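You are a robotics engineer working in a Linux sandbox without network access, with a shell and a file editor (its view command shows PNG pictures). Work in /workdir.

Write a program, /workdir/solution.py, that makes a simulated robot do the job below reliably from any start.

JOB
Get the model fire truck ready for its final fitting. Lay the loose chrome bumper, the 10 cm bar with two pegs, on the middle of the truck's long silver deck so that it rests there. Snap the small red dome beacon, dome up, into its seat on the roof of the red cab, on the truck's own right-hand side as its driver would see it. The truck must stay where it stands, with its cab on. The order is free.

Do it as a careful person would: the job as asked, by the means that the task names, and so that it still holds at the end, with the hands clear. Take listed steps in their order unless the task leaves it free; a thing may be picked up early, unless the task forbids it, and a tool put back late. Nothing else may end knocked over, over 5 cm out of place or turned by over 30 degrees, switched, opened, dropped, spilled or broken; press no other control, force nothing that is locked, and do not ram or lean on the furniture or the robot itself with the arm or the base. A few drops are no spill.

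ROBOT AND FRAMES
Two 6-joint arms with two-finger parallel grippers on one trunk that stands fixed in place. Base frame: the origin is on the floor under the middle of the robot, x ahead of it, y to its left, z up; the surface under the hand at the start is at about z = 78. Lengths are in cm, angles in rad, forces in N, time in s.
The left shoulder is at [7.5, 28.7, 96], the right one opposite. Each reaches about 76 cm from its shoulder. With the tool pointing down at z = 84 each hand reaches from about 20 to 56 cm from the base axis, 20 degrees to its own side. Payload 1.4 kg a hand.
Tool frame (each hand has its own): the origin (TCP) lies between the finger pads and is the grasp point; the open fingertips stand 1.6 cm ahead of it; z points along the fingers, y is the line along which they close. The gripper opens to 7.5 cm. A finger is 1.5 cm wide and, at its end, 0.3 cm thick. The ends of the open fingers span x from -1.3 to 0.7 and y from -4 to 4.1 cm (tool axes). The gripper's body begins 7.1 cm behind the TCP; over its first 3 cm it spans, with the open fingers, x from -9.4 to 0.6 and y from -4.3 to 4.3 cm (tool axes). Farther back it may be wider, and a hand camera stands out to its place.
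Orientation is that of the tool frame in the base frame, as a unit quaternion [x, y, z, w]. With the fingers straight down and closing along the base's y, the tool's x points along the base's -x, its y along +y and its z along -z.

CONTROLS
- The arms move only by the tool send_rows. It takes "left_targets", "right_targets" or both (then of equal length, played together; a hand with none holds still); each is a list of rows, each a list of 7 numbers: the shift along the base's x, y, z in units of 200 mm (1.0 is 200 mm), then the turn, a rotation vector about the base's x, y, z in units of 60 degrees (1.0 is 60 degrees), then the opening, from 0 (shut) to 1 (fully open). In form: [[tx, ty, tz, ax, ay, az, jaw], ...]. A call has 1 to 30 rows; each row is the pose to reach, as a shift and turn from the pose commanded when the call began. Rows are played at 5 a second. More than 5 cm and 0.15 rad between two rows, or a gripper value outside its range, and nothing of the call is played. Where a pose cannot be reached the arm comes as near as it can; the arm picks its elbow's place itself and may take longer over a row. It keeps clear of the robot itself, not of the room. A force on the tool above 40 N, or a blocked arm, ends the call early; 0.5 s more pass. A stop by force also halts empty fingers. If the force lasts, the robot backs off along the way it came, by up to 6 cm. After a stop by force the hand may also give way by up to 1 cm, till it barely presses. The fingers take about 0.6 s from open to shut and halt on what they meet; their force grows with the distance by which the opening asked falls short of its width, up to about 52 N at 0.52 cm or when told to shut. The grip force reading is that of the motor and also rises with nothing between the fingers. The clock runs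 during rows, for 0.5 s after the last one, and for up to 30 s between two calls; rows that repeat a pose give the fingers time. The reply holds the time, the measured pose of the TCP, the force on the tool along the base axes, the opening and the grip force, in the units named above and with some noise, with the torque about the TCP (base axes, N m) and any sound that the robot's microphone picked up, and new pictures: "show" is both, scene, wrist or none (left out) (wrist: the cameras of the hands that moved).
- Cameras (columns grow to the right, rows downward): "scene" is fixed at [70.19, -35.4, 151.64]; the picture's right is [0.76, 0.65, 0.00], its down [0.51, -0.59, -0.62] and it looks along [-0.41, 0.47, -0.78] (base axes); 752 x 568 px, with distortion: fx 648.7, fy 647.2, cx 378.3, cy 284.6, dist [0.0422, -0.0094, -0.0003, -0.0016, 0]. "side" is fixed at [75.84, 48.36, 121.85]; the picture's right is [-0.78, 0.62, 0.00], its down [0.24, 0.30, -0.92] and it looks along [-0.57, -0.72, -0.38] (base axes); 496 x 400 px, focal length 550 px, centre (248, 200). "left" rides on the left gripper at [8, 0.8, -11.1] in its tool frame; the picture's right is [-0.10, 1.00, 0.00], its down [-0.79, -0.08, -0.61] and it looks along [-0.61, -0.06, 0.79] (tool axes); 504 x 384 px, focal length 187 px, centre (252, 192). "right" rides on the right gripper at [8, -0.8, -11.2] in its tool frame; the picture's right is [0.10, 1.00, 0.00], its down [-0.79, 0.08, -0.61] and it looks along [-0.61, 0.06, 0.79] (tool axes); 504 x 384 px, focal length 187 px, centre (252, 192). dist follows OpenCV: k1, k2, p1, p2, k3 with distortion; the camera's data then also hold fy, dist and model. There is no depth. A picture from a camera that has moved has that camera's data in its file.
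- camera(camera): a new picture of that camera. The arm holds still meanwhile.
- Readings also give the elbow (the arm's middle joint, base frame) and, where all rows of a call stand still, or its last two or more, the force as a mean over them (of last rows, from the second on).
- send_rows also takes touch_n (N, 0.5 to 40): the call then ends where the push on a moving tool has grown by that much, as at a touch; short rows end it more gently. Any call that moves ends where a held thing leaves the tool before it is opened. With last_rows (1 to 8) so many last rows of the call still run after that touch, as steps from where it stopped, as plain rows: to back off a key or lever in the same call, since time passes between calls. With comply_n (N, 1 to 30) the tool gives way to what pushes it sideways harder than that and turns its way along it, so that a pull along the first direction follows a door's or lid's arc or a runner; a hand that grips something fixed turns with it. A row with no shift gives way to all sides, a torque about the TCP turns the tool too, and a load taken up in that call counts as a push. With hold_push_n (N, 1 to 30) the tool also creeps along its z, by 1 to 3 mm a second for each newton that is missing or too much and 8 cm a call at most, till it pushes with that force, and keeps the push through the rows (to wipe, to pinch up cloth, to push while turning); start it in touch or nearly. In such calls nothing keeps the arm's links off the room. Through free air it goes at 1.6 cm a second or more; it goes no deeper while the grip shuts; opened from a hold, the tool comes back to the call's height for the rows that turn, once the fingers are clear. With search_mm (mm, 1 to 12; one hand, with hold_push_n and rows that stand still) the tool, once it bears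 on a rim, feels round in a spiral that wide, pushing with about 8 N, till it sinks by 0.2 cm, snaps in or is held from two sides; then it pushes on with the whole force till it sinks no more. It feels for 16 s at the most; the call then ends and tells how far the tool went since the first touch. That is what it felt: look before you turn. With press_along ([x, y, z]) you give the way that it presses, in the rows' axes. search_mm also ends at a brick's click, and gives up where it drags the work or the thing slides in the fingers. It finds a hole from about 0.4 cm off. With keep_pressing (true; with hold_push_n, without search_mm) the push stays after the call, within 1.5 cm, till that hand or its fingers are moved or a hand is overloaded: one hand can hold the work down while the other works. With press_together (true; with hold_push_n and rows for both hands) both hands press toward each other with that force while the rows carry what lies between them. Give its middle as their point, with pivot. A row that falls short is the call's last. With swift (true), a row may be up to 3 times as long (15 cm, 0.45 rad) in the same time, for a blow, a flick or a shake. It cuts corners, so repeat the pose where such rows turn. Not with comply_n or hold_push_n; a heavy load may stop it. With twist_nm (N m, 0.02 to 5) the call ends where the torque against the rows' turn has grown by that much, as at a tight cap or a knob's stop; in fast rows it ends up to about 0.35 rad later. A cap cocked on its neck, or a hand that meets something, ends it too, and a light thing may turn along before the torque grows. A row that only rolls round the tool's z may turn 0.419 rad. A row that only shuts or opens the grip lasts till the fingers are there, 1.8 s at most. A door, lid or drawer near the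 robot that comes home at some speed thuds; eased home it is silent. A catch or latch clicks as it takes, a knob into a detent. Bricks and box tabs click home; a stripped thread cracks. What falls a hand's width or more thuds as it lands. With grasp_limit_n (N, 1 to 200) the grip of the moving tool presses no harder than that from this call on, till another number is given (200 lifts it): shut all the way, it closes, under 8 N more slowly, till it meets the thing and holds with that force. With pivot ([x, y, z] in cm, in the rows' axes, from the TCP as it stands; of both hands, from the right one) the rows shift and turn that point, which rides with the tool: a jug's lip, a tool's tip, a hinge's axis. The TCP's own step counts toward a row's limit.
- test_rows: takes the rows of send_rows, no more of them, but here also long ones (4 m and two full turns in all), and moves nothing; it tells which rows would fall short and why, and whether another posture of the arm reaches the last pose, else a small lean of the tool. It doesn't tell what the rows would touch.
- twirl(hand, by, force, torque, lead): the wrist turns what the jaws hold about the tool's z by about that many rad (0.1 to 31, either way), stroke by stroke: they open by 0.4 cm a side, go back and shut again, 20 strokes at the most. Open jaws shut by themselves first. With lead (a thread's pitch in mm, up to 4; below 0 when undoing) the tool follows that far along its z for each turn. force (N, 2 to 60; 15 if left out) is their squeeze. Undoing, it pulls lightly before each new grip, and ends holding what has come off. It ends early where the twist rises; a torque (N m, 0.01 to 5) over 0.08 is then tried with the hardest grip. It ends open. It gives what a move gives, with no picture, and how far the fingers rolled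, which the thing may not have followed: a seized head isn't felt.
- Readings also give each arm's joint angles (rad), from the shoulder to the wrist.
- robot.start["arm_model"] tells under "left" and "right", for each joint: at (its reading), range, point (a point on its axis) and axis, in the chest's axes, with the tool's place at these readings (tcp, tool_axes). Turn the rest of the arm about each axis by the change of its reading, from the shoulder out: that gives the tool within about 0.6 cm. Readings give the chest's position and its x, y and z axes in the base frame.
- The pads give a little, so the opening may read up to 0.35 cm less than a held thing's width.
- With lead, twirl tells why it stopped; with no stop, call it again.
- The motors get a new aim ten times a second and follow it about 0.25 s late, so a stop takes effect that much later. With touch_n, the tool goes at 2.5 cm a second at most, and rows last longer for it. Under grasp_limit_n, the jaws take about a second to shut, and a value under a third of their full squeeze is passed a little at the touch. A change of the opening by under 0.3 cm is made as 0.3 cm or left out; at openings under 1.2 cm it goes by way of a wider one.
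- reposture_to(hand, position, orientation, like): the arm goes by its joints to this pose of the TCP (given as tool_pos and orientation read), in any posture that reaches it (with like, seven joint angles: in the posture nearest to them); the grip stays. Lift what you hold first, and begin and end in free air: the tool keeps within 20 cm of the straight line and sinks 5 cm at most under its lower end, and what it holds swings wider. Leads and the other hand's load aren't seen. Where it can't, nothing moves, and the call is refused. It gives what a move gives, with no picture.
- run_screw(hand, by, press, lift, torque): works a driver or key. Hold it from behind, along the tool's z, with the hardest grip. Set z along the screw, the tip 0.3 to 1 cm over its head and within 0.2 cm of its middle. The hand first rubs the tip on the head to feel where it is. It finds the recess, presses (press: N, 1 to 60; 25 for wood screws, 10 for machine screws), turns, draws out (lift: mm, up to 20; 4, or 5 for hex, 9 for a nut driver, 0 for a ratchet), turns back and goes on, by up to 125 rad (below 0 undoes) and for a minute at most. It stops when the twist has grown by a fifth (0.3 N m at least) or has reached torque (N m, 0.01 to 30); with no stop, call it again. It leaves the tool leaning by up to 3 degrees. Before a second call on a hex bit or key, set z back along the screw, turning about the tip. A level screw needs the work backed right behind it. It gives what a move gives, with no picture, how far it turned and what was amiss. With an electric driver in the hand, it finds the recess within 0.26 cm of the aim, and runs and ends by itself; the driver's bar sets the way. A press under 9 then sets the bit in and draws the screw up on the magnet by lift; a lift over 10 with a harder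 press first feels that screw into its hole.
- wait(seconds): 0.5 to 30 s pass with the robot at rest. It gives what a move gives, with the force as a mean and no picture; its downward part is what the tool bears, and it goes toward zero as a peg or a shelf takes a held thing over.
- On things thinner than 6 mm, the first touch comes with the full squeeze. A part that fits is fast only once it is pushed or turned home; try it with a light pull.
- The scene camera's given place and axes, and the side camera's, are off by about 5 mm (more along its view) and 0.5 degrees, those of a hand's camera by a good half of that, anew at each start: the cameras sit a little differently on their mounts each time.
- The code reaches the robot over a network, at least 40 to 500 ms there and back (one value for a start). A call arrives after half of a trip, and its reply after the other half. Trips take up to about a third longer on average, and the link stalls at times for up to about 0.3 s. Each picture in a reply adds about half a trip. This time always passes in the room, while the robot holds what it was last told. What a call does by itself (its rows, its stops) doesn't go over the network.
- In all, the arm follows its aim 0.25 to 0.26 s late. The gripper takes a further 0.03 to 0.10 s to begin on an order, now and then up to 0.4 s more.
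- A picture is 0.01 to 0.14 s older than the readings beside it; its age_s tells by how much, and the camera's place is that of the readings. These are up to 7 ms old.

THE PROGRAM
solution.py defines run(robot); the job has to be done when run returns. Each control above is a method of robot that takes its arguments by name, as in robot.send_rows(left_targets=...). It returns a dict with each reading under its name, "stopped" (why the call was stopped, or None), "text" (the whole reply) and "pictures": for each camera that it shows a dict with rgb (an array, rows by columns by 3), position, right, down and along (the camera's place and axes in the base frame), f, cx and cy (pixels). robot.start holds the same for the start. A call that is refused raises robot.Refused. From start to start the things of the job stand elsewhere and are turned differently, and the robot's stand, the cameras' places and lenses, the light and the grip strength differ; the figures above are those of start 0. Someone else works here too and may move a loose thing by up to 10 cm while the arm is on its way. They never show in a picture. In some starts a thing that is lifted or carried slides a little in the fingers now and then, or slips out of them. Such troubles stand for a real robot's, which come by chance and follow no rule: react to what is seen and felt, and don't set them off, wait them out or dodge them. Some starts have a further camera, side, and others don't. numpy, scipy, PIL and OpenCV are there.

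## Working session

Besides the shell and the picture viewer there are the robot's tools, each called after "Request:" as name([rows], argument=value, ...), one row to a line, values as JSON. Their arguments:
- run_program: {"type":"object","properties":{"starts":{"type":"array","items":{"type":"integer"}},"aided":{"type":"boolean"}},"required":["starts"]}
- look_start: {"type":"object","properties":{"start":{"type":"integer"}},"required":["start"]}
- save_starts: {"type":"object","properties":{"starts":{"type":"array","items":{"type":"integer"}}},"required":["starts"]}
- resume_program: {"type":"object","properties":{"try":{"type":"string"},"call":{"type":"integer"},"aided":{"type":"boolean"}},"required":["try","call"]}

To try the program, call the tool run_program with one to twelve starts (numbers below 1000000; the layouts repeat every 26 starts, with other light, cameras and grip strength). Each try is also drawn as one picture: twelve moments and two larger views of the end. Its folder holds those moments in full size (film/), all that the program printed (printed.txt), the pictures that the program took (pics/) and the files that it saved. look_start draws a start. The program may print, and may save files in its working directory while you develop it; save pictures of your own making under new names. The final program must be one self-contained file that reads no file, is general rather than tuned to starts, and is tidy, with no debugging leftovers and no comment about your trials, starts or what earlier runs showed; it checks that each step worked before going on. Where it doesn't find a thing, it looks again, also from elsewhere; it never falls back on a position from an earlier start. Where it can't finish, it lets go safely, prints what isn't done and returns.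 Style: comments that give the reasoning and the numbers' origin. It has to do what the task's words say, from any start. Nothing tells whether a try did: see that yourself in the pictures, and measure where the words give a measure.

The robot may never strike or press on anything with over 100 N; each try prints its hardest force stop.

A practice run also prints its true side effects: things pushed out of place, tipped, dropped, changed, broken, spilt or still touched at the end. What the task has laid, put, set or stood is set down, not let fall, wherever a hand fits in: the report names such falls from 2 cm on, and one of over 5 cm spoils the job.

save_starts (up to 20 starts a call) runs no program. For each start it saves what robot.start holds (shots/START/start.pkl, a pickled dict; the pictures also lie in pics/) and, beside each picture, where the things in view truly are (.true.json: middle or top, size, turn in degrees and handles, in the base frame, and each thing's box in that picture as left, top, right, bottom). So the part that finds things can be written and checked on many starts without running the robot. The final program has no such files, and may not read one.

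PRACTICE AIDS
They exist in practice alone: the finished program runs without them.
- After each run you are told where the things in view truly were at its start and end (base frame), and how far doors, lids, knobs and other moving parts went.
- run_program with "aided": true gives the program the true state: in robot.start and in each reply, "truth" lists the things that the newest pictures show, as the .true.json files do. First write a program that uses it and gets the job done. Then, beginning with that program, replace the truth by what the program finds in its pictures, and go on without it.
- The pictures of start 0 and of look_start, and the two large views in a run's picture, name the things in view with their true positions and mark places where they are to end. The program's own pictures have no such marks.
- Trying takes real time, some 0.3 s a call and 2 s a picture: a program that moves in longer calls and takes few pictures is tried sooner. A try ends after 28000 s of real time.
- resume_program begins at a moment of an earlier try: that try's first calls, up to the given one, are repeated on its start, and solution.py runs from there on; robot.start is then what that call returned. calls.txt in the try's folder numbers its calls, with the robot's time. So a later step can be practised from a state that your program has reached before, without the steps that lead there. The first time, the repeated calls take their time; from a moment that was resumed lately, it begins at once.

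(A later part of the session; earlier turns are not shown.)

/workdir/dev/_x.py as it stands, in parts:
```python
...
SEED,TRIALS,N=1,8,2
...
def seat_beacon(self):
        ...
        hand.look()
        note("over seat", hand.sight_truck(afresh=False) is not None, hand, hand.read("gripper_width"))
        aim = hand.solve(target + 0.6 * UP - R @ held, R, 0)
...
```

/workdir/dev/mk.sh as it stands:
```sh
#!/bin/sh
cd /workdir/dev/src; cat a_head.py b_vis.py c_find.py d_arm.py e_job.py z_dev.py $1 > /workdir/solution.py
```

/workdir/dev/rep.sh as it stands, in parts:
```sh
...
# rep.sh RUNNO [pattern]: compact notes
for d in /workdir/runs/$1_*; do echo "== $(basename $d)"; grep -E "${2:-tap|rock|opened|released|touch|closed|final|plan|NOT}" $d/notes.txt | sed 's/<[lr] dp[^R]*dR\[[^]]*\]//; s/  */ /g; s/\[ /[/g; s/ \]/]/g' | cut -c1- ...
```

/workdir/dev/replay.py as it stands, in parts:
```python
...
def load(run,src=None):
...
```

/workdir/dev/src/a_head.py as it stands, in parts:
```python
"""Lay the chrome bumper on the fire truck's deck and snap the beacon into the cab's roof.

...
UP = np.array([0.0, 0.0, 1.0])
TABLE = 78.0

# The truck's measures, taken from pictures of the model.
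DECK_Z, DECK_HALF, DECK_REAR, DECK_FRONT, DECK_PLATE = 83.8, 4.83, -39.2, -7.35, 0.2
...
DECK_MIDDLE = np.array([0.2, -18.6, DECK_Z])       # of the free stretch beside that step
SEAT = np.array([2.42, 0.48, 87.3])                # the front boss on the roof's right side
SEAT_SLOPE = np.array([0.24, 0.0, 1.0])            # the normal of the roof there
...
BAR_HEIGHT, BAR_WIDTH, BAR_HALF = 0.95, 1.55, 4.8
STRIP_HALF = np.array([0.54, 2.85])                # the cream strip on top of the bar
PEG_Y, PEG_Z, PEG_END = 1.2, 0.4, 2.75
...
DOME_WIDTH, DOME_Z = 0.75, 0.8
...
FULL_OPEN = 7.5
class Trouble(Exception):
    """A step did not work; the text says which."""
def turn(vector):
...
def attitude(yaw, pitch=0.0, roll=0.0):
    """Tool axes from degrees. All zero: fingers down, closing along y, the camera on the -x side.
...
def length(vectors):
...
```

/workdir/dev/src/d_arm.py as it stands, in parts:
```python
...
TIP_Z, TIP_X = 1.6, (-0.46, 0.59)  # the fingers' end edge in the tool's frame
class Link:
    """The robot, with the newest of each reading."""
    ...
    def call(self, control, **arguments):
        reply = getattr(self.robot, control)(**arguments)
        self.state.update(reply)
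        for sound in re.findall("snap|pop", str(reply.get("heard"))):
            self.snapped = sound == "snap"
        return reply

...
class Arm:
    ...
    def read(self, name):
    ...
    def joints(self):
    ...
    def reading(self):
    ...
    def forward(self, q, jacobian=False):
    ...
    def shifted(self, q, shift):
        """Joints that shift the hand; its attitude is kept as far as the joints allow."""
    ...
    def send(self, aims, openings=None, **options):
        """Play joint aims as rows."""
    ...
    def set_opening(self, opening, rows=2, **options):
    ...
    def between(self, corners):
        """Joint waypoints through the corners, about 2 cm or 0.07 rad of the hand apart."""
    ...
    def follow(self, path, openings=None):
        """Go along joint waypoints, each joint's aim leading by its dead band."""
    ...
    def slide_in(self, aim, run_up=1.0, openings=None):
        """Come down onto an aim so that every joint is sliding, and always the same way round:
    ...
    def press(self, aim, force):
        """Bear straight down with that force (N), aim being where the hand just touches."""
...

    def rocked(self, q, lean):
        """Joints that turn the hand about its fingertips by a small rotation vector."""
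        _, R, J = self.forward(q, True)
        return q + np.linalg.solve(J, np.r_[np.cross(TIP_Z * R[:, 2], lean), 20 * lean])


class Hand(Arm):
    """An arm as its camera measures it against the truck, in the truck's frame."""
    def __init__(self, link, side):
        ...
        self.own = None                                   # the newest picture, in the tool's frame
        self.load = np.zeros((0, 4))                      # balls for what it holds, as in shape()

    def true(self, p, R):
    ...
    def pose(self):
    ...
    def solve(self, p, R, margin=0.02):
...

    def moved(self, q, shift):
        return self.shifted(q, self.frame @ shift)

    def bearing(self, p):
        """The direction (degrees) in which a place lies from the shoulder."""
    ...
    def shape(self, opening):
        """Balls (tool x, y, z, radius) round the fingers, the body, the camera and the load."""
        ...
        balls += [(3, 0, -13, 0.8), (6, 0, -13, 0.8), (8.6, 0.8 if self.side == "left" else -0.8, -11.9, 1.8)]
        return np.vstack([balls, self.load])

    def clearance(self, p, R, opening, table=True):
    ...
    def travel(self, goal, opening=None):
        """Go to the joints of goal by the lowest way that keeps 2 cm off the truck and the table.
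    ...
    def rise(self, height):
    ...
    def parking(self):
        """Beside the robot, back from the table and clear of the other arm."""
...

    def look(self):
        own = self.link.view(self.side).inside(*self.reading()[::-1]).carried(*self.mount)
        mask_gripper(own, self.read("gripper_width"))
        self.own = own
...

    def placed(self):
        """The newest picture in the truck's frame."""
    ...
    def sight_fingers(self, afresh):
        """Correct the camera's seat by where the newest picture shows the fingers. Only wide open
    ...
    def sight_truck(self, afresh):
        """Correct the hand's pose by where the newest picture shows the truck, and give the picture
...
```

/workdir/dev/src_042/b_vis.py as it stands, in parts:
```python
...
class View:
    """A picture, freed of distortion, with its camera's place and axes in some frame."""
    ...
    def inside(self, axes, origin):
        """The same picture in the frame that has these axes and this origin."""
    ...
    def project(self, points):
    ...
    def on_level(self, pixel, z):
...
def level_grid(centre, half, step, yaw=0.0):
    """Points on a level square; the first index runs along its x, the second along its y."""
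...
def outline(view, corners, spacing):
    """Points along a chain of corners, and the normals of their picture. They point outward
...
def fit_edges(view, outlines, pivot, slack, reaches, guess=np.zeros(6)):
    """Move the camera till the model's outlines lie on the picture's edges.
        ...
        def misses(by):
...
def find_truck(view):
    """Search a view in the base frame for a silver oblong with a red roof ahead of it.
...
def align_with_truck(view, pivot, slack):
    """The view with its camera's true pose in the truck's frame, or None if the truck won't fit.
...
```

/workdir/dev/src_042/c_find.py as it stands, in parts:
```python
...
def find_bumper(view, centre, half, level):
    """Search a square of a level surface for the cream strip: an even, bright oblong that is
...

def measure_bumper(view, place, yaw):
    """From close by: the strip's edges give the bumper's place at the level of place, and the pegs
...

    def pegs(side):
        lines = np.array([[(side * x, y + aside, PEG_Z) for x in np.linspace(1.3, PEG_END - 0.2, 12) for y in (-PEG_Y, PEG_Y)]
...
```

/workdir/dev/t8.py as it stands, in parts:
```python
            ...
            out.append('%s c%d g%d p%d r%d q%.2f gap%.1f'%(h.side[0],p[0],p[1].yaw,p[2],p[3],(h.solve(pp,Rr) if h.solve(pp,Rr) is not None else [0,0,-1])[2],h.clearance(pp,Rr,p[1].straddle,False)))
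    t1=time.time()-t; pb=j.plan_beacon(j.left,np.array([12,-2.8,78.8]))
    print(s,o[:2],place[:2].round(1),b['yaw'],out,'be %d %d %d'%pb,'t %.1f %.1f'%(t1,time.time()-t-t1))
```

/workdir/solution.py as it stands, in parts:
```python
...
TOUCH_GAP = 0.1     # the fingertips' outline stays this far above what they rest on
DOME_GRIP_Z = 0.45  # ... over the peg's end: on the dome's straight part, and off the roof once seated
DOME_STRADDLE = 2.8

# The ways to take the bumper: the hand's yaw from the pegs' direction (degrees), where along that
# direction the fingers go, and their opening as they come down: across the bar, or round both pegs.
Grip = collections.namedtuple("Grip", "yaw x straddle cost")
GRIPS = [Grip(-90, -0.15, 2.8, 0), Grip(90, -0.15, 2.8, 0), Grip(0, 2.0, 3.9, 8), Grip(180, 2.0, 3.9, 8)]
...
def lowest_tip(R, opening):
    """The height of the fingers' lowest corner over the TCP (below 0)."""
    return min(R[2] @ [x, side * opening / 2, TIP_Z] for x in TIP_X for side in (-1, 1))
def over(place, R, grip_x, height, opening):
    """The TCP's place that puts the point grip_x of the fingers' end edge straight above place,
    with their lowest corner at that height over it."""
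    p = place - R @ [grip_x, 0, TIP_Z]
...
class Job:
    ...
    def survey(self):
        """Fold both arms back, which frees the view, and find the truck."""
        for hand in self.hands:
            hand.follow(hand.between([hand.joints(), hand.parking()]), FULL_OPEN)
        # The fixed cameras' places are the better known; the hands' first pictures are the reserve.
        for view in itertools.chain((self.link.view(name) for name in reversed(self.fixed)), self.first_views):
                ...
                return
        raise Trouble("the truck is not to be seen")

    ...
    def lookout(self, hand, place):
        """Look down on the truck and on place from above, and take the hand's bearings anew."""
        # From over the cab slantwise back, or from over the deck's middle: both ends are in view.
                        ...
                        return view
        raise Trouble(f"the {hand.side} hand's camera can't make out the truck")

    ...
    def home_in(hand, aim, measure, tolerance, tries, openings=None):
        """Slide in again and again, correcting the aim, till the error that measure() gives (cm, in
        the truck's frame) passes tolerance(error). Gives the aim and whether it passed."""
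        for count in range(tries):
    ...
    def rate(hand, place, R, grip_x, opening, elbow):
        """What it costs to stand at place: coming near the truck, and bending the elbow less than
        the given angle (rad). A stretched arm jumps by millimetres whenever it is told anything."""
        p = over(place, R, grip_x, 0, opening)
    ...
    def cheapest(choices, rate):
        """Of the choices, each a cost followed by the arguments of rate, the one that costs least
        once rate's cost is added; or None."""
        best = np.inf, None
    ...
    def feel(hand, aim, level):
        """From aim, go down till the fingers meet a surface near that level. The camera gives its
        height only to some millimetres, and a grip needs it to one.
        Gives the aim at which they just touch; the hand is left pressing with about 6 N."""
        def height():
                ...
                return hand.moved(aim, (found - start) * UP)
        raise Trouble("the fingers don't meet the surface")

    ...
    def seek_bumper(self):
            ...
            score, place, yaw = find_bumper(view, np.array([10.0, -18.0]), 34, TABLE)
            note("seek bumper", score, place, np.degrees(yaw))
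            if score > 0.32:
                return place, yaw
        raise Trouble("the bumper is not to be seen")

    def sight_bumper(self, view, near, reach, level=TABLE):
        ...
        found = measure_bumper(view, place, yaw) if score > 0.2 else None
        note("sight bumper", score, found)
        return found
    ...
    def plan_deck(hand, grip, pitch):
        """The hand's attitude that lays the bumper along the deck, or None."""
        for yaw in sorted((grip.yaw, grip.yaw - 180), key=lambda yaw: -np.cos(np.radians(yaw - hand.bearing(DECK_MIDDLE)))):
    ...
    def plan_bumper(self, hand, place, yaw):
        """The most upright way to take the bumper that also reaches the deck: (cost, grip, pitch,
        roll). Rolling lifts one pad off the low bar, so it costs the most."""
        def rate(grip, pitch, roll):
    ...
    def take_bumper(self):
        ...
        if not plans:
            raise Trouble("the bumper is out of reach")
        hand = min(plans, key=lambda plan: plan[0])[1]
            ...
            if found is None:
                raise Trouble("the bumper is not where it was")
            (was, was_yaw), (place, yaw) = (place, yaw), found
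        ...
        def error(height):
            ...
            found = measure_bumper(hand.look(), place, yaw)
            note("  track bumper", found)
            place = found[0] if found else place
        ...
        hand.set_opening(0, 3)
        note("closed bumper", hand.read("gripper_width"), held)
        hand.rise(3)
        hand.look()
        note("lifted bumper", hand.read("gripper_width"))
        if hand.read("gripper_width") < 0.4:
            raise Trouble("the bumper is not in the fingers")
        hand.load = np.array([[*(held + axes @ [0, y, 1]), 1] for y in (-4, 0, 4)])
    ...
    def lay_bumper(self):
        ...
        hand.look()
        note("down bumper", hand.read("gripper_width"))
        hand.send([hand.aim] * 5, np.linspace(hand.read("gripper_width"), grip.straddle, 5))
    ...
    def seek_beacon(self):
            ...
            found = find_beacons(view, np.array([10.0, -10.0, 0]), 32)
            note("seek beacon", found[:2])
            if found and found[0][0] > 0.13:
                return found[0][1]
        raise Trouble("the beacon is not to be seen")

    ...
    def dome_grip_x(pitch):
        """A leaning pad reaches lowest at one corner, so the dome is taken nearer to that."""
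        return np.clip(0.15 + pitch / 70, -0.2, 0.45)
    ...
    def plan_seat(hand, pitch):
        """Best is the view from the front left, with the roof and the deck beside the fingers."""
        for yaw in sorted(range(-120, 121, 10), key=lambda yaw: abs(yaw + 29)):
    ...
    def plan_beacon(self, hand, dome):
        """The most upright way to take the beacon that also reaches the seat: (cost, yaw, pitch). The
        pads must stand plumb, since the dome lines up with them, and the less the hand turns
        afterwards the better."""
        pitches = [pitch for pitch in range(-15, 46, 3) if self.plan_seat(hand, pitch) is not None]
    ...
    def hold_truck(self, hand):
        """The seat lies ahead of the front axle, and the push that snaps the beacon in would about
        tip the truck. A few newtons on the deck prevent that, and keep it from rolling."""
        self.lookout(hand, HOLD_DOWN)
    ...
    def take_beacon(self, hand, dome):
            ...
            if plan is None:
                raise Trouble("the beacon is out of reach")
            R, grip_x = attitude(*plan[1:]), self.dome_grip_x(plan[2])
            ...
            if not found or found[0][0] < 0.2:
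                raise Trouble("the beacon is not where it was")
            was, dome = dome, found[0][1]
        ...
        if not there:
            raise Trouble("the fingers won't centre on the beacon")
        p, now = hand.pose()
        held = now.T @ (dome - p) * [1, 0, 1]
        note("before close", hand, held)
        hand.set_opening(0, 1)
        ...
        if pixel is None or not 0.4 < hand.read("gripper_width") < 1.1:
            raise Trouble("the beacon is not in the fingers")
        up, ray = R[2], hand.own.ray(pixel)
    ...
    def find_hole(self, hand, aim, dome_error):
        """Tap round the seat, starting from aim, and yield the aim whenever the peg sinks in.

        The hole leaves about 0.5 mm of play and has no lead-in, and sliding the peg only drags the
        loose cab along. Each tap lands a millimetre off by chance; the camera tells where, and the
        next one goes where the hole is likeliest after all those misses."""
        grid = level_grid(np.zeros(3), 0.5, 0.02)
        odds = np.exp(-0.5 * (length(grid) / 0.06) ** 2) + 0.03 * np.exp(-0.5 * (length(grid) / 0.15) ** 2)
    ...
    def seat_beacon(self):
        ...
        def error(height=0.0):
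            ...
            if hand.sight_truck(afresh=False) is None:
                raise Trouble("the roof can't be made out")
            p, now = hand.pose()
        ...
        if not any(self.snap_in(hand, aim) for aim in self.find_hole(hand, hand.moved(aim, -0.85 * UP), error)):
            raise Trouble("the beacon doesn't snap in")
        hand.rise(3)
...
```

```bash
cd /workdir/dev; cp -r src src_052; python3 - <<'E'
import re
def sub(f,a,b,c=1):
    s=open('src/'+f).read(); assert s.count(a)>=1,(f,a); open('src/'+f,'w').write(s.replace(a,b,c))
sub('a_head.py','SEAT = np.array([2.42, 0.48, 87.3]) ','SEAT = np.array([2.42, 0.48, 87.26])')
sub('d_arm.py','''    def rocked(self, q, lean):
        """Joints that turn the hand about its fingertips by a small rotation vector."""
        _, R, J = self.forward(q, True)
        return q + np.linalg.solve(J, np.r_[np.cross(TIP_Z * R[:, 2], lean), 20 * lean])
''','''    def rocked(self, q, lean, pivot):
        """Joints that turn the hand by a small rotation vector about a point of the tool's frame."""
        fixed = self.forward(q)[0] + self.forward(q)[1] @ pivot
        for _ in range(3):
            _, R, J = self.forward(q, True)
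            q = q + np.linalg.solve(J, np.r_[np.cross(R @ pivot, lean), 20 * lean] / 3)
        p, R = self.forward(q)
        return self.shifted(q, fixed - p - R @ pivot)
''')
sub('d_arm.py','''        reply = getattr(self.robot, control)(**arguments)
''','''        try:
            reply = getattr(self.robot, control)(**arguments)
        except self.robot.Refused as refusal:
            raise Trouble(f"the robot refused a move: {refusal}") from None
''')
sub('d_arm.py','''        self.load = np.zeros((0, 4))                      # balls for what it holds, as in shape()
''','''        self.load = None                                  # what it holds
''')
sub('d_arm.py','''        return np.vstack([balls, self.load])''','''        return np.array(balls + (self.load.balls if self.load else []))''')
sub('d_arm.py','''    def moved(self, q, shift):''','''    def reach(self, p, R):
        q = self.solve(p, R, 0)
        if q is None:
            raise Trouble(f"the {self.side} hand can't reach far enough")
        return q

    def moved(self, q, shift):''')
sub('d_arm.py','''    def look(self):''','''    def holds(self):
        """Empty fingers shut all the way; the thinnest grip, on the beacon, reads about 0.6 cm."""
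        return self.opening == 0 and self.read("gripper_width") > 0.35

    def look(self):''')
s=open('src/c_find.py').read()
a=s.index('def measure_bumper'); b=s.index('    def pegs(side)')
s=s[:a]+'''def measure_bumper(view, place, yaw, slack):
    """From close by: the strip's edges give the bumper's place, which may be off by slack (cm, along
    x, y and z), and the pegs tell its two long sides apart. Gives place and yaw, or None."""
    light = view.red + view.green
    cream = light - 1.2 * view.blue  # low on chrome, even where it gleams
    corners = np.column_stack([STRIP_HALF * [[1, 1], [1, -1], [-1, -1], [-1, 1], [1, 1]], np.full(5, BAR_HEIGHT)])
    fitted, [(seen, fits)] = fit_edges(view.inside(turn(UP * yaw), place), lambda v: [(cream, *outline(v, corners, 0.1))],
                                       np.zeros(3), np.r_[slack, 0.02, 0.02, 0.05], (5, 4, 3, 2, 2))
    if fits < 0.7 * max(seen, 90):
        return None
    axes = view.axes @ fitted.axes.T
    place, yaw = view.place - axes @ fitted.place, np.arctan2(axes[1, 0], axes[0, 0])

'''+s[b:]
open('src/c_find.py','w').write(s)
E
cat > src/e_job.py <<'E'
# ---------------------------------------------------------------- the job

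ROOF_MIDDLE = np.array([0.0, 0.0, 87.0])
HOLD_DOWN = np.array([0.5, -27.0, DECK_Z])  # just ahead of the rear axle, so that all wheels bear
HOVER = 4.5         # the height from which a hand has its last wide look, 2 cm over the bumper's lamps
TOUCH_GAP = 0.1     # the fingertips' outline stays this far above what they rest on
DOME_GRIP_Z = 0.45  # ... over the peg's end: on the dome's straight part, and off the roof once seated
DOME_STRADDLE = 2.8
TIP_MIDDLE = np.mean(TIP_X)

# The ways to take the bumper: the hand's yaw from the pegs' direction (degrees), where along that
# direction the fingers go, and their opening as they come down: across the bar, or round both pegs.
Grip = collections.namedtuple("Grip", "yaw x straddle cost")
GRIPS = [Grip(-90, -0.15, 2.8, 0), Grip(90, -0.15, 2.8, 0), Grip(0, 2.0, 3.9, 8), Grip(180, 2.0, 3.9, 8)]
# A part in a hand: its middle and balls round it in the tool's frame, the tool's axes for setting
# it down, and the joints with which it was taken.
Load = collections.namedtuple("Load", "middle balls axes taken")


def note(*words):
    pass


def lowest_tip(R, opening):
    """The height of the fingers' lowest corner over the TCP (below 0)."""
    return min(R[2] @ [x, side * opening / 2, TIP_Z] for x in TIP_X for side in (-1, 1))


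def over(place, R, grip_x, height, opening):
    """The TCP's place that puts the point grip_x of the fingers' end edge straight above place,
    with their lowest corner at that height over it."""
    p = place - R @ [grip_x, 0, TIP_Z]
    return np.r_[p[:2], place[2] + height - lowest_tip(R, opening)]


def cheapest(choices, rate):
    """Of the choices, each a cost followed by the arguments of rate, the one that costs least
    once rate's cost is added; or None."""
    best = np.inf, None
    for cost, *choice in sorted(choices):
        if cost < best[0]:
            best = min(best, (cost + rate(*choice), *choice), key=lambda rated: rated[0])
    return best if best[0] < np.inf else None


def standing_cost(hand, place, R, grip_x, opening, elbow):
    """What it costs to stand at place: coming near the truck, and bending the elbow less than
    the given angle (rad). A stretched arm jumps by millimetres whenever it is told anything."""
    p = over(place, R, grip_x, 0, opening)
    gap = min(hand.clearance(p + z * UP, R, opening, table=False) for z in (0, 2, HOVER))
    q = hand.solve(p, R, 0.06) if gap > 0.3 else None
    return np.inf if q is None else 30 * max(0, 1.6 - gap) + 100 * max(0, elbow - q[2])


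def home_in(hand, aim, measure, tolerance, tries, openings=None):
    """Slide in again and again, correcting the aim, till the error that measure() gives (cm, in
    the truck's frame) passes tolerance(error). Gives the aim and whether it passed."""
    for count in range(tries):
        hand.slide_in(aim, openings=openings)
        error = measure()
        note("  home_in", error)
        if tolerance(error):
            return aim, True
        # Later errors are mostly chance, which should not be followed in full.
        aim = hand.moved(aim, error * (0.85 if count < 1 or length(error) > 0.6 else 0.5 if count < 4 else 0.3))
    return aim, False


def feel(hand, aim, level):
    """From aim, go down till the fingers meet a surface near that level. The camera gives its
    height only to some millimetres, and a grip needs it to one.
    Gives the aim at which they just touch; the hand is left pressing with about 6 N."""
    def height():
        p, R = hand.pose()
        return p[2] + lowest_tip(R, hand.opening) - TOUCH_GAP - level

    start = height()
    for below in (0.9, 1.4, 1.9):
        hand.slide_in(hand.moved(aim, -(start + below) * UP))
        found = height()
        note("touch", hand, below, found)
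        if found + below > 0.7:  # held up by more than friction could
            hand.offset = hand.offset - found * UP
            return hand.moved(aim, (found - start) * UP)
    raise Trouble("the fingers don't meet the surface")


def let_go(hand):
    """Open slowly and only as far as needed, and draw the fingers up."""
    width = hand.read("gripper_width")
    hand.send([hand.aim] * 5, np.linspace(width, width + 1.4, 5))
    hand.load = None
    hand.rise(4)


class Job:
    def __init__(self, robot):
        self.link = Link(robot)
        self.left, self.right = self.hands = [Hand(self.link, side) for side in ("left", "right")]
        self.fixed = [name for name in ("scene", "side") if name in robot.start["pictures"]]
        self.first_views = [View(robot.start["pictures"][side]) for side in ("left", "right")]

    # -------- finding the way about

    def survey(self):
        """Fold both arms back, which frees the view, and find the truck."""
        for hand in self.hands:
            hand.follow(hand.between([hand.joints(), hand.parking()]), FULL_OPEN)
        # The fixed cameras' places are the better known; the hands' first pictures are the reserve.
        for view in itertools.chain((self.link.view(name) for name in reversed(self.fixed)), self.first_views):
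            _, origin, yaw = find_truck(view)
            fitted = self.align_fixed(view.inside(turn(UP * yaw), origin))
            if fitted is not None:
                axes = view.axes @ fitted.axes.T
                frame = turn(UP * np.arctan2(axes[1, 0], axes[0, 0]))
                roof = view.on_level(fitted.project(ROOF_MIDDLE), ROOF_MIDDLE[2])
                for hand in self.hands:
                    hand.frame, hand.origin = frame, roof - ROOF_MIDDLE
                note("truck", hand.origin, np.degrees(np.arctan2(axes[1, 0], axes[0, 0])))
                return
        raise Trouble("the truck is not to be seen")

    @staticmethod
    def align_fixed(view):
        # The truck may be some cm and degrees off, the camera's own tilt only about 0.5 degrees.
        return align_with_truck(view, ROOF_MIDDLE, np.array([1.5, 1.5, 0.4, 0.008, 0.008, 0.06]))

    def views(self):
        """New pictures in the truck's frame, one after the other: first of the fixed cameras, then
        of each hand from above the truck."""
        for name in self.fixed:
            view = self.link.view(name).inside(self.left.frame, self.left.origin)
            yield self.align_fixed(view) or view
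        for hand, place in ((self.left, SEAT), (self.right, DECK_MIDDLE)):
            view = self.lookout(hand, place)
            hand.travel(hand.parking())
            yield view

    @staticmethod
    def lookout(hand, place):
        """Look down on the truck and on place from above, and take the hand's bearings anew."""
        # From over the cab slantwise back, or from over the deck's middle: both ends are in view.
        y, yaw = (0, -40) if place[1] > -8 or hand.side == "left" else (-22, 0)
        for x, z in ((3, 94), (0, 96), (-4, 94)):
            p = np.array([x, y, z])
            choices = (hand.solve(p, attitude(yaw, pitch), 0.05) for pitch in range(5, 41, 5))
            q = next((q for q in choices if q is not None), None)
            if q is not None:
                hand.travel(q, FULL_OPEN)
                hand.look()
                if hand.sight_fingers(afresh=True):
                    view = hand.sight_truck(afresh=True)
                    note("lookout", hand, view is not None)
                    if view is not None:
                        return view
        raise Trouble(f"the {hand.side} hand's camera can't make out the truck")

    def withdraw(self):
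        """Take both hands away from the truck, with what they hold."""
        for hand in self.hands:
            if hand.opening == 0 and (not hand.holds() or hand.load is None):
                let_go(hand)
            if np.abs(hand.joints() - hand.parking()).max() > 0.2:
                hand.rise(3)
                hand.travel(hand.parking())

    def put_back(self):
        """Set what a hand still holds down where it was taken."""
        for hand in self.hands:
            if hand.holds():
                above = hand.moved(hand.load.taken, 1.5 * UP)
                hand.travel(hand.moved(above, 2 * UP))
                hand.slide_in(above)
                hand.slide_in(hand.load.taken)
                let_go(hand)

    def persist(self, step, tries):
        """Try a step till it works; gives whether it did."""
        for _ in range(tries):
            try:
                self.withdraw()
                step()
                return True
            except Trouble as trouble:
                print(f"{step.__name__}: {trouble}")
                note("TROUBLE", step.__name__, str(trouble), self.left, _truth("chrome bumper"))
        return False

    # -------- the bumper

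    def seek_bumper(self):
        for view in self.views():
            score, place, yaw = find_bumper(view, np.array([10.0, -18.0]), 34, TABLE)
            note("seek bumper", score, place, np.degrees(yaw))
            if score > 0.32:
                return place, yaw
        raise Trouble("the bumper is not to be seen")

    @staticmethod
    def sight_bumper(view, near, reach, slack):
        score, place, yaw = find_bumper(view, near, reach, near[2])
        found = measure_bumper(view, place, yaw, slack) if score > 0.2 else None
        note("sight bumper", score, found)
        return found

    @staticmethod
    def plan_deck(hand, grip, pitch):
        """The hand's attitude that lays the bumper along the deck, or None."""
        for yaw in sorted((grip.yaw, grip.yaw - 180), key=lambda yaw: -np.cos(np.radians(yaw - hand.bearing(DECK_MIDDLE)))):
            if standing_cost(hand, DECK_MIDDLE + 0.8 * UP, attitude(yaw, pitch), TIP_MIDDLE, 1.5, 0) < np.inf:
                return attitude(yaw, pitch)
        return None

    def plan_bumper(self, hand, place, yaw):
        """The most upright way to take the bumper that also reaches the deck: (cost, grip, pitch,
        roll). Rolling lifts one pad off the low bar, so it costs the most."""
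        def rate(grip, pitch, roll):
            cost = standing_cost(hand, place + grip.x * turn(UP * yaw)[:, 0],
                                 attitude(np.degrees(yaw) + grip.yaw, pitch, roll), TIP_MIDDLE, grip.straddle, 0.8)
            return cost if cost == np.inf or self.plan_deck(hand, grip, pitch) is not None else np.inf

        return cheapest([(grip.cost + abs(pitch) + 2.5 * abs(roll), grip, pitch, roll) for grip in GRIPS
                         for pitch in range(-20, 41, 4) for roll in (range(-24, 25, 4) if grip.x < 0 else [0])], rate)

    def take_bumper(self):
        place, yaw = self.seek_bumper()
        # From afar it is not plain which way the pegs point.
        plans = [(plan[0] + 5 * (hand is self.left), hand) for hand in self.hands for way in (yaw, yaw + np.pi)
                 if (plan := self.plan_bumper(hand, place, way))]
        if not plans:
            raise Trouble("the bumper is out of reach")
        hand = min(plans, key=lambda plan: plan[0])[1]
        place, yaw = self.sight_bumper(self.lookout(hand, place), place, 12, [0.4, 0.4, 0.05]) or (place, yaw)
        place[2] = TABLE

        def goal(R, height):
            return over(place + grip.x * turn(UP * yaw)[:, 0], R, TIP_MIDDLE, height, grip.straddle)

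        for _ in range(4):  # till it is found where it was expected
            plan = self.plan_bumper(hand, place, yaw)
            note("plan", hand.side, plan)
            if plan is None:
                raise Trouble("the bumper is out of reach")
            _, grip, pitch, roll = plan
            R = attitude(np.degrees(yaw) + grip.yaw, pitch, roll)
            hand.travel(hand.moved(hand.reach(goal(R, 0), R), HOVER * UP), grip.straddle)
            view = hand.look()
            found = self.sight_bumper(view, place, 12, [0.6, 0.6, 0.4])
            if found is None:
                raise Trouble("the bumper is not where it was")
            # The strip's size tells how far it is, and with that how high the hand really stands.
            (was, was_yaw), (place, yaw), ray = (place, yaw), found, found[0] - view.place
            hand.offset[2] += TABLE - place[2]
            place[2] = TABLE
            if length(place - was) < 2 and np.cos(yaw - was_yaw) > np.cos(0.07):
                break

        def error(height):
            # Low down, the camera grazes the strip or the fingers hide it; the last place then holds.
            found = measure_bumper(hand.look(), place, yaw, [0.15, 0.15, 0.15])
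            note("  track bumper", found)
            if found:
                place[:2] = found[0][:2]
            p, now = hand.pose()
            return goal(now, height) - p

        aim = hand.moved(hand.joints(), goal(hand.pose()[1], 1.9) - hand.pose()[0])
        aim, _ = home_in(hand, aim, lambda: error(1.9), lambda e: length(e[:2]) < 0.2 and abs(e[2]) < 0.4, 8)
        # The fingers stay lightly on the table, which keeps them at the low bar's height.
        aim = hand.moved(feel(hand, aim, TABLE), -0.3 * UP)
        aim, _ = home_in(hand, aim, lambda: error(0) * [1, 1, 0], lambda e: length(e) < 0.3, 6)
        p, R = hand.pose()
        axes = R.T @ turn(UP * yaw)
        bar = R.T @ (place - p) * [1, 0, 1]
        hand.set_opening(0, 3)
        note("closed bumper", hand.read("gripper_width"), bar)
        if hand.holds():
            # The whole of it, pegs included, is to lie in the deck's middle.
            hand.load = Load(bar + axes[:, 0] * (PEG_END - BAR_WIDTH / 2) / 2, [(*(bar + axes @ [0, y, 1]), 1) for y in (-4, 0, 4)],
                             self.plan_deck(hand, grip, pitch), aim)
            hand.rise(3)
            hand.look()
            note("lifted bumper", hand.read("gripper_width"))
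        if not hand.holds():
            raise Trouble("the bumper is not in the fingers")
        return hand

    def lay_bumper(self):
        hand = next((hand for hand in self.hands if hand.holds()), None) or self.take_bumper()
        R = hand.load.axes
        goal = DECK_MIDDLE + [0.3, 0, 1.2] - R @ hand.load.middle  # a little away from the step
        aim = hand.reach(goal, R)
        hand.travel(hand.moved(aim, 1.5 * UP))
        note("carried", hand.read("gripper_width"))
        aim, _ = home_in(hand, aim, lambda: goal - hand.pose()[0], lambda e: length(e) < 0.3, 4)
        # The fingertips stood on the table with it, so they meet the deck together.
        hand.press(feel(hand, aim, DECK_Z), 0)
        hand.look()
        note("down bumper", hand.read("gripper_width"))
        let_go(hand)
        view = hand.look()
        note("final", self.sight_bumper(view, DECK_MIDDLE, 6, [0.4, 0.4, 0.2]))

    # -------- the beacon

    def seek_beacon(self):
        for view in self.views():
            found = find_beacons(view, np.array([10.0, -10.0, 0]), 32)
            note("seek beacon", found[:2])
            if found and found[0][0] > 0.13:
                return found[0][1]
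        raise Trouble("the beacon is not to be seen")

    @staticmethod
    def dome_grip_x(pitch):
        """A leaning pad reaches lowest at one corner, so the dome is taken nearer to that."""
        return np.clip(0.15 + pitch / 70, -0.2, 0.45)

    @staticmethod
    def plan_seat(hand, pitch):
        """Best is the view from the front left, with the roof and the deck beside the fingers."""
        for yaw in sorted(range(-120, 121, 10), key=lambda yaw: abs(yaw + 29)):
            R = attitude(yaw, pitch)
            q = hand.solve(over(SEAT, R, 0.2, 0, 1), R, 0.1)
            if q is not None and q[2] > 0.8:
                return R
        return None

    def plan_beacon(self, hand, dome):
        """The most upright way to take the beacon that also reaches the seat: (cost, yaw, pitch). The
        pads must stand plumb, since the dome lines up with them, and the less the hand turns
        afterwards the better."""
        pitches = [pitch for pitch in range(-15, 46, 3) if self.plan_seat(hand, pitch) is not None]
        return cheapest(
            [(abs(pitch - 6) + abs(yaw + 30) / 8, yaw, pitch) for pitch in pitches for yaw in range(-180, 180, 5)],
            lambda yaw, pitch: standing_cost(hand, dome - DOME_Z * UP, attitude(yaw, pitch), self.dome_grip_x(pitch), DOME_STRADDLE, 0.95))

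    def hold_truck(self, hand):
        """The seat lies ahead of the front axle, and the push that snaps the beacon in would about
        tip the truck. A few newtons on the deck prevent that, and keep it from rolling."""
        self.lookout(hand, HOLD_DOWN)
        yaw = hand.bearing(HOLD_DOWN)
        plan = cheapest([(pitch, pitch) for pitch in range(0, 31, 5)], lambda pitch: standing_cost(
            hand, HOLD_DOWN + 2 * UP, attitude(yaw, pitch), TIP_MIDDLE, 1.5, 1.1))
        if plan is None:
            raise Trouble("the deck is out of reach")
        R = attitude(yaw, plan[1])
        aim = hand.reach(over(HOLD_DOWN, R, TIP_MIDDLE, 1.5, 1.5), R)
        hand.travel(hand.moved(aim, 1.5 * UP), 1.5)
        hand.slide_in(aim)
        feel(hand, aim, DECK_Z)

    def take_beacon(self, hand, dome):
        found = find_beacons(self.lookout(hand, dome), dome, 12)
        if found and found[0][0] > 0.13:
            dome = found[0][1]
        for _ in range(4):  # till it is found where it was expected
            plan = self.plan_beacon(hand, dome)
            note("plan", hand.side, plan, dome)
            if plan is None:
                raise Trouble("the beacon is out of reach")
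            R, grip_x = attitude(*plan[1:]), self.dome_grip_x(plan[2])
            hand.travel(hand.moved(hand.reach(over(dome - DOME_Z * UP, R, grip_x, 0, DOME_STRADDLE), R), HOVER * UP), DOME_STRADDLE)
            found = find_beacons(hand.look(), dome, 12)
            note("hover", found[:2], hand)
            if not found or found[0][0] < 0.2:
                raise Trouble("the beacon is not where it was")
            was, dome = dome, found[0][1]
            if length(dome - was) < 1.5:
                break

        def error(height):
            nonlocal dome
            hand.look()
            hand.sight_fingers(afresh=False)
            view = hand.placed()
            pixel = measure_dome(view, dome, 1.0)
            if pixel is None:
                raise Trouble("the beacon is not where it was")
            dome = view.on_level(pixel, TABLE + DOME_Z)
            p, now = hand.pose()
            return over(dome - DOME_Z * UP, now, grip_x, height, DOME_WIDTH) - p

        aim = hand.moved(hand.joints(), error(2.0))
        aim, _ = home_in(hand, aim, lambda: error(2.0), lambda e: length(e[:2]) < 0.25 and abs(e[2]) < 0.4, 6)
        aim = hand.moved(feel(hand, aim, TABLE), (DOME_GRIP_Z - TOUCH_GAP) * UP)
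        aim, _ = home_in(hand, aim, lambda: error(DOME_GRIP_Z), lambda e: length(e) < 0.25, 6)
        aim, there = home_in(hand, aim, lambda: error(DOME_GRIP_Z), lambda e: (
            abs(e @ R[:, 1]) < 0.04 and abs(e[2]) < 0.08 and length(e[:2]) < 0.15), 30, (2.6, 1.6))
        if not there:
            raise Trouble("the fingers won't centre on the beacon")
        p, now = hand.pose()
        held = now.T @ (dome - p) * [1, 0, 1]
        note("before close", hand, held)
        hand.set_opening(0, 1)
        hand.look()
        note("closed", hand, hand.read("gripper_width"), hand.pose()[0] - p)
        if hand.holds():
            hand.load = Load(held, [], self.plan_seat(hand, plan[2]), aim)
            hand.rise(3)
            self.sight_load(hand)
            note("lifted", hand, hand.read("gripper_width"), hand.load.middle)
        if not hand.holds():
            raise Trouble("the beacon is not in the fingers")

    @staticmethod
    def sight_load(hand):
        """See where the dome sits between the pads, taking its height there as known."""
        hand.look()
        pixel = measure_dome(hand.own, hand.load.middle, 0.6)
        if pixel is None or not hand.holds():
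            raise Trouble("the beacon is not in the fingers")
        up, ray = hand.load.axes[2], hand.own.ray(pixel)
        hand.load = hand.load._replace(middle=hand.own.place + ray * ((hand.load.middle - hand.own.place) @ up) / (ray @ up))

    def find_hole(self, hand, aim, dome_error):
        """Tap round the seat, starting from aim, and yield the aim whenever the peg sinks in.

        The hole leaves about 0.5 mm of play and has no lead-in, and sliding the peg only drags the
        loose cab along. Each tap lands a millimetre off by chance; the camera tells where, and the
        next one goes where the hole is likeliest after all those misses. The peg enters only within
        some 4 degrees of upright and may sit more crooked in the fingers, so the lean varies too."""
        grid = level_grid(np.zeros(3), 0.5, 0.02)
        ray = SEAT - hand.placed().place
        along = ray * [1, 1, 0] / length(ray[:2])
        untried, levels, wanted = np.ones(grid.shape[:2]), [0.0], np.zeros(3)
        for count in range(3 + 4 * 17):
            k = max(0, count - 2) % 17  # a sunflower's pattern, out to 9 degrees
            lean = np.radians(2.2) * np.sqrt(k) * turn(UP * 2.4 * count)[0]
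            leaning = hand.rocked(aim, lean, hand.load.middle)
            hand.slide_in(leaning, 1.5)
            hand.press(leaning, 4)
            at = -dome_error()
            level = at @ SEAT_SLOPE
            note("tap", count, at, level, np.degrees(lean[:2]).round(), hand, hand.read("gripper_width"))
            if self.link.snapped or level < np.median(levels) - 0.09:  # the peg is 0.2 cm long
                yield leaning
            levels.append(level)
            hand.press(leaning, 0)
            untried *= 1 - 0.3 * np.exp(-0.5 * (length((grid - at)[..., :2]) / 0.04) ** 2)
            # The camera is least sure along its view. An error there shows in the taps' level.
            off = grid - np.clip(0.7 * np.median(levels) / (ray @ SEAT_SLOPE) * (ray @ along), -0.25, 0.25) * along
            far = np.hypot(off @ along / 0.12, off @ np.cross(UP, along) / 0.05)
            odds = untried * (np.exp(-0.5 * far ** 2) + 0.05 * np.exp(-0.5 * (far / 2.5) ** 2))
            likeliest = grid.reshape(-1, 3)[cv2.GaussianBlur(odds, (0, 0), 2.5).argmax()]
            miss = (wanted - at) * [1, 1, 0]
            aim = hand.moved(aim, likeliest - wanted + miss * (0.7 if length(miss) > 0.25 else 0.4))
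            wanted = likeliest

    def snap_in(self, hand, aim):
        """With the peg in the hole, push, and rock a little till the beacon is upright enough to take."""
        peg = hand.load.middle - DOME_Z * hand.load.axes[2]
        for lean in [np.zeros(3), *(np.radians(4.5) * turn(UP * k * np.pi / 3) @ hand.reading()[1][:, 1] for k in (0, 3, 2, 5, 4, 1))]:
            leaning = hand.rocked(aim, lean, peg)
            if not self.link.snapped:
                hand.press(leaning, 9)
                hand.look()
                note("rock", np.degrees(lean[:2]).round(), hand, self.link.snapped)
            if self.link.snapped:
                # A strained grip can lever it out again unless the push lasts till the fingers are off.
                hand.set_opening(2.0)
                hand.look()
                note("opened", hand, self.link.snapped)
                if self.link.snapped:
                    hand.load = None
                    hand.press(leaning, 0)
                    return True
                hand.set_opening(0)
        return False

    def seat_beacon(self):
        if self.link.snapped:
            return
        hand = self.left
        dome = None if hand.holds() else self.seek_beacon()
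        self.hold_truck(self.right)
        if dome is not None:
            self.take_beacon(hand, dome)
        R, target = hand.load.axes, SEAT + DOME_Z * UP
        hand.travel(hand.moved(hand.reach(target - R @ hand.load.middle, R), 2.5 * UP))
        hand.look()
        note("over seat", hand.sight_truck(afresh=False) is not None, hand, hand.read("gripper_width"), measure_dome(hand.own, hand.load.middle, 0.6), hand.own.project(hand.load.middle))

        def error(height=0.0):
            hand.look()
            if not hand.holds():
                raise Trouble("the beacon is not in the fingers")
            if hand.sight_truck(afresh=False) is None:
                raise Trouble("the roof can't be made out")
            p, now = hand.pose()
            return target + height * UP - (p + now @ hand.load.middle)

        aim, _ = home_in(hand, hand.reach(target + 0.6 * UP - R @ hand.load.middle, R), lambda: error(0.6),
                         lambda e: length(e[:2]) < 0.15 and abs(e[2]) < 0.15, 8)
        if not any(self.snap_in(hand, aim) for aim in self.find_hole(hand, hand.moved(aim, -0.85 * UP), error)):
            raise Trouble("the beacon doesn't snap in")
        hand.rise(3)
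        hand.look()
        note("released", hand, self.link.snapped)
        if not self.link.snapped:
            raise Trouble("the beacon came out again")


def run(robot):
    job = Job(robot)
    job.survey()
    for step, what in ((job.seat_beacon, "the beacon is not in its seat"), (job.lay_bumper, "the bumper is not on the deck")):
        if not job.persist(step, 3):
            print("Not done:", what)
            job.persist(job.put_back, 2)
    job.persist(job.withdraw, 2)
E
./mk.sh; sed -i 's/j.plan_beacon(j.left/j.plan_beacon(j.left/' t8.py; python3 t8.py 2>&1 | cut -c1-140 | awk 'NR==2||NR==8||NR==9||NR==18||NR==22||NR==13||NR==11'
```

```text
1 [45.   9.8] [ 10.4 -19.3] 9.0 ['r c28 g0 p20 r0 q0.80 gap2.3'] be 24 -55 27 t 0.5 0.7
7 [45.  14.8] [ 11.9 -13.6] -93.0 ['r c60 g180 p40 r0 q0.67 gap2.1'] be 21 -55 24 t 0.5 0.5
8 [45.   9.8] [ 11.4 -14.9] -8.0 ['l c81 g-90 p40 r8 q0.58 gap1.7', 'r c32 g90 p32 r0 q0.83 gap1.8'] be 24 -55 27 t 0.6 0.7
10 [45.   9.8] [ 13.  -20.3] 146.0 ['r c24 g-90 p24 r0 q0.86 gap1.8'] be 24 -55 27 t 0.5 0.7
12 [45.   9.8] [  8.4 -33. ] 10.0 ['r c16 g0 p8 r0 q0.83 gap3.2'] be 24 -55 27 t 0.2 0.7
17 [50.  14.8] [ 13.7 -27.2] 173.0 ['r c66 g-90 p36 r-12 q0.81 gap2.3'] be 43 -50 33 t 1.0 1.2
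21 [45.  14.8] [ 12.6 -30.1] 5.0 ['r c21 g90 p0 r-8 q0.79 gap2.1'] be 21 -55 24 t 0.5 0.5
```

Request:
run_program(starts=[1,7,17,3], aided=true)

```text
start 1: the program ran to its end; ended at 193 s after 110 calls; force stops 0; side effects: none; picture: runs/053_start1/film.png
truly, at the start (base frame, cm): chrome bumper middle [56.3, -9.4, 79.2], turned 9.0 degrees; truck deck top [45.2, -8.8, 83.8], turned -90.0 degrees; truck cab middle [45.0, 9.8, 83.8], turned -90.0 degrees; front left wheel middle [40.8, 7.5, 80.1], turned to -0.0 degrees (shut 0.0, open 360.0); rear left wheel middle [41.5, -20.4, 80.1], turned to -0.0 degrees (shut 0.0, open 360.0); boom rest middle [45.0, 2.3, 85.1], turned -90.0 degrees; model fire truck middle [44.9, -7.9, 82.1], turned -90.0 degrees; front right wheel middle [49.2, 7.5, 80.1], turned to -0.0 degrees (shut 0.0, open 360.0); rear right wheel middle [48.4, -20.4, 80.1], turned to -0.0 degrees (shut 0.0, open 360.0); roof beacon middle [57.0, 7.0, 78.6], turned -90.0 degrees
truly, at the end (base frame, cm): chrome bumper middle [46.1, -9.7, 85.0], turned -1.0 degrees; truck deck top [45.2, -9.0, 83.8], turned -90.0 degrees; truck cab middle [44.8, 9.6, 83.8], turned -89.0 degrees; rear left wheel middle [41.6, -20.6, 80.1], turned to 5.6 degrees (shut 0.0, open 360.0); rear right wheel middle [48.5, -20.6, 80.1], turned to 5.7 degrees (shut 0.0, open 360.0); roof beacon middle [47.4, 10.1, 87.7], turned -71.0 degrees; front left wheel middle [40.8, 7.3, 80.1], turned to 5.6 degrees (shut 0.0, open 360.0)
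truly, parts that move: front left wheel turns from 0 (shut) to 360 (open) degrees: -0 at the start, -0 to 5.9 on the way, 5.6 at the end; rear left wheel turns from 0 (shut) to 360 (open) degrees: -0 at the start, -0 to 5.6 on the way, 5.6 at the end; front right wheel turns from 0 (shut) to 360 (open) degrees: -0 at the start, -0 to 5.6 on the way, 5.3 at the end; rear right wheel turns from 0 (shut) to 360 (open) degrees: -0 at the start, -0 to 5.9 on the way, 5.7 at the end
   #65 heard: pop
   #69 heard: snap

start 7: the program ran to its end; ended at 231 s after 146 calls; force stops 0; side effects: none; picture: runs/053_start7/film.png
truly, at the start (base frame, cm): chrome bumper middle [56.9, 0.3, 79.4], turned -93.0 degrees; truck deck top [45.2, -3.8, 83.8], turned -90.0 degrees; truck cab middle [45.0, 14.8, 83.8], turned -90.0 degrees; front left wheel middle [40.8, 12.5, 80.1], turned to -0.0 degrees (shut 0.0, open 360.0); boom rest middle [45.0, 7.4, 85.1], turned -90.0 degrees; front right wheel middle [49.2, 12.5, 80.1], turned to -0.0 degrees (shut 0.0, open 360.0); model fire truck middle [44.9, -2.9, 82.1], turned -90.0 degrees; rear left wheel middle [41.5, -15.4, 80.1], turned to -0.0 degrees (shut 0.0, open 360.0); roof beacon middle [57.0, 12.0, 78.6], turned -90.0 degrees; rear right wheel middle [48.4, -15.4, 80.1], turned to -0.0 degrees (shut 0.0, open 360.0); wax tin middle [65.5, -43.0, 78.7], turned -90.0 degrees
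truly, at the end (base frame, cm): chrome bumper middle [57.3, 0.2, 79.4], turned -85.0 degrees; truck deck top [45.2, -3.6, 83.8], turned -90.0 degrees; truck cab middle [44.9, 14.8, 83.8], turned -90.0 degrees; roof beacon middle [47.6, 15.2, 87.7], turned -71.0 degrees; rear left wheel middle [41.6, -15.2, 80.1], turned to -5.7 degrees (shut 0.0, open 360.0); rear right wheel middle [48.5, -15.2, 80.1], turned to -5.6 degrees (shut 0.0, open 360.0); boom rest middle [45.0, 7.6, 85.1], turned -90.0 degrees; front right wheel middle [49.2, 12.7, 80.1], turned to -5.6 degrees (shut 0.0, open 360.0)
truly, parts that move: front left wheel turns from 0 (shut) to 360 (open) degrees: -0 at the start, -5.6 to -0 on the way, -5.5 at the end; front right wheel turns from 0 (shut) to 360 (open) degrees: -0 at the start, -5.7 to -0 on the way, -5.6 at the end; rear left wheel turns from 0 (shut) to 360 (open) degrees: -0 at the start, -5.7 to -0 on the way, -5.7 at the end; rear right wheel turns from 0 (shut) to 360 (open) degrees: -0 at the start, -5.7 to -0 on the way, -5.6 at the end
   #100 heard: snap
lay_bumper: the bumper is out of reach
lay_bumper: the bumper is not in the fingers
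lay_bumper: the bumper is out of reach
Not done: the bumper is not on the deck

start 17: the program ran to its end; ended at 350 s after 181 calls; force stops 0; side effects: none; picture: runs/053_start17/film.png
truly, at the start (base frame, cm): chrome bumper middle [62.8, -12.3, 79.2], turned 173.0 degrees; truck deck top [50.2, -3.8, 83.8], turned -90.0 degrees; truck cab middle [50.0, 14.8, 83.8], turned -90.0 degrees; front left wheel middle [45.8, 12.5, 80.1], turned to -0.0 degrees (shut 0.0, open 360.0); boom rest middle [50.0, 7.3, 85.1], turned -90.0 degrees; model fire truck middle [49.9, -2.9, 82.1], turned -90.0 degrees; front right wheel middle [54.2, 12.5, 80.1], turned to -0.0 degrees (shut 0.0, open 360.0); roof beacon middle [62.0, 12.0, 78.6], turned -90.0 degrees; rear left wheel middle [46.5, -15.4, 80.1], turned to -0.0 degrees (shut 0.0, open 360.0); rear right wheel middle [53.4, -15.4, 80.1], turned to -0.0 degrees (shut 0.0, open 360.0)
truly, at the end (base frame, cm): chrome bumper middle [49.8, -4.4, 85.0], turned 179.0 degrees; truck deck top [50.2, -3.5, 83.8], turned -90.0 degrees; truck cab middle [49.9, 14.9, 83.8], turned -90.0 degrees; rear left wheel middle [46.6, -15.1, 80.1], turned to -12.2 degrees (shut 0.0, open 360.0); rear right wheel middle [53.5, -15.1, 80.2], turned to -9.8 degrees (shut 0.0, open 360.0); boom rest middle [50.0, 7.7, 85.1], turned -90.0 degrees; roof beacon middle [59.3, 25.4, 78.4], turned 118.0 degrees
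truly, parts that move: front left wheel turns from 0 (shut) to 360 (open) degrees: -0 at the start, -5.6 to 0.2 on the way, -3.4 at the end; front right wheel turns from 0 (shut) to 360 (open) degrees: -0 at the start, -10.2 to -0 on the way, -10.1 at the end; rear left wheel turns from 0 (shut) to 360 (open) degrees: -0 at the start, -12.2 to -0 on the way, -12.2 at the end; rear right wheel turns from 0 (shut) to 360 (open) degrees: -0 at the start, -9.8 to -0 on the way, -9.8 at the end; magnifier head turns from -15 (shut) to 60 (open) degrees: -0 at the start, -0 to -0 on the way, -0 at the end
   #104 stopped in row 11 (left hand): the held thing left the tool; the commanded pose is now the measured one
seat_beacon: the left arm was stopped: stopped in row 11 (left hand): the held thing left the tool; the commanded pose is now the measured one
seat_beacon: the beacon is not where it was
seat_beacon: the beacon is not where it was
Not done: the beacon is not in its seat

start 3: the program ran to its end; ended at 148 s after 77 calls; force stops 0; side effects: none; picture: runs/053_start3/film.png
truly, at the start (base frame, cm): chrome bumper middle [51.8, -5.8, 79.4], turned -123.0 degrees; truck deck top [40.2, -8.8, 83.8], turned -90.0 degrees; truck cab middle [40.0, 9.8, 83.8], turned -90.0 degrees; rear left wheel middle [36.5, -20.4, 80.1], turned to -0.0 degrees (shut 0.0, open 360.0); model fire truck middle [39.9, -7.9, 82.1], turned -90.0 degrees; boom rest middle [40.0, 2.3, 85.1], turned -90.0 degrees; rear right wheel middle [43.4, -20.4, 80.1], turned to -0.0 degrees (shut 0.0, open 360.0); front left wheel middle [35.8, 7.5, 80.1], turned to -0.0 degrees (shut 0.0, open 360.0); front right wheel middle [44.2, 7.5, 80.1], turned to -0.0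 degrees (shut 0.0, open 360.0); roof beacon middle [52.0, 7.0, 78.6], turned -90.0 degrees
truly, at the end (base frame, cm): chrome bumper middle [51.8, -5.8, 79.4], turned -123.0 degrees; truck deck top [40.2, -9.0, 83.8], turned -90.0 degrees; truck cab middle [39.9, 9.3, 83.8], turned -90.0 degrees; rear left wheel middle [36.5, -20.6, 80.1], turned to 5.6 degrees (shut 0.0, open 360.0); rear right wheel middle [43.4, -20.6, 80.1], turned to 5.6 degrees (shut 0.0, open 360.0); roof beacon middle [42.5, 9.7, 87.7], turned -69.0 degrees; front left wheel middle [35.8, 7.3, 80.1], turned to 5.6 degrees (shut 0.0, open 360.0); model fire truck middle [39.9, -8.1, 82.1], turned -90.0 degrees; front right wheel middle [44.2, 7.3, 80.1], turned to 5.6 degrees (shut 0.0, open 360.0); boom rest middle [40.0, 2.1, 85.1], turned -90.0 degrees; wax tin middle [60.5, -48.0, 78.7], turned -90.0 degrees
truly, parts that move: rear left wheel turns from 0 (shut) to 360 (open) degrees: -0 at the start, -0 to 5.6 on the way, 5.6 at the end; rear right wheel turns from 0 (shut) to 360 (open) degrees: -0 at the start, -0 to 5.8 on the way, 5.6 at the end; front left wheel turns from 0 (shut) to 360 (open) degrees: -0 at the start, -0 to 5.8 on the way, 5.6 at the end; front right wheel turns from 0 (shut) to 360 (open) degrees: -0 at the start, -0 to 5.8 on the way, 5.6 at the end; clothes peg leg turns from 0 (shut) to 14 (open) degrees: -0 at the start, -0 to -0 on the way, -0 at the end; magnifier head turns from -15 (shut) to 60 (open) degrees: -0 at the start, -0 to -0 on the way, -0 at the end
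   #46 heard: snap
lay_bumper: the bumper is not where it was
lay_bumper: the bumper is not where it was
lay_bumper: the bumper is not where it was
Not done: the bumper is not on the deck
```

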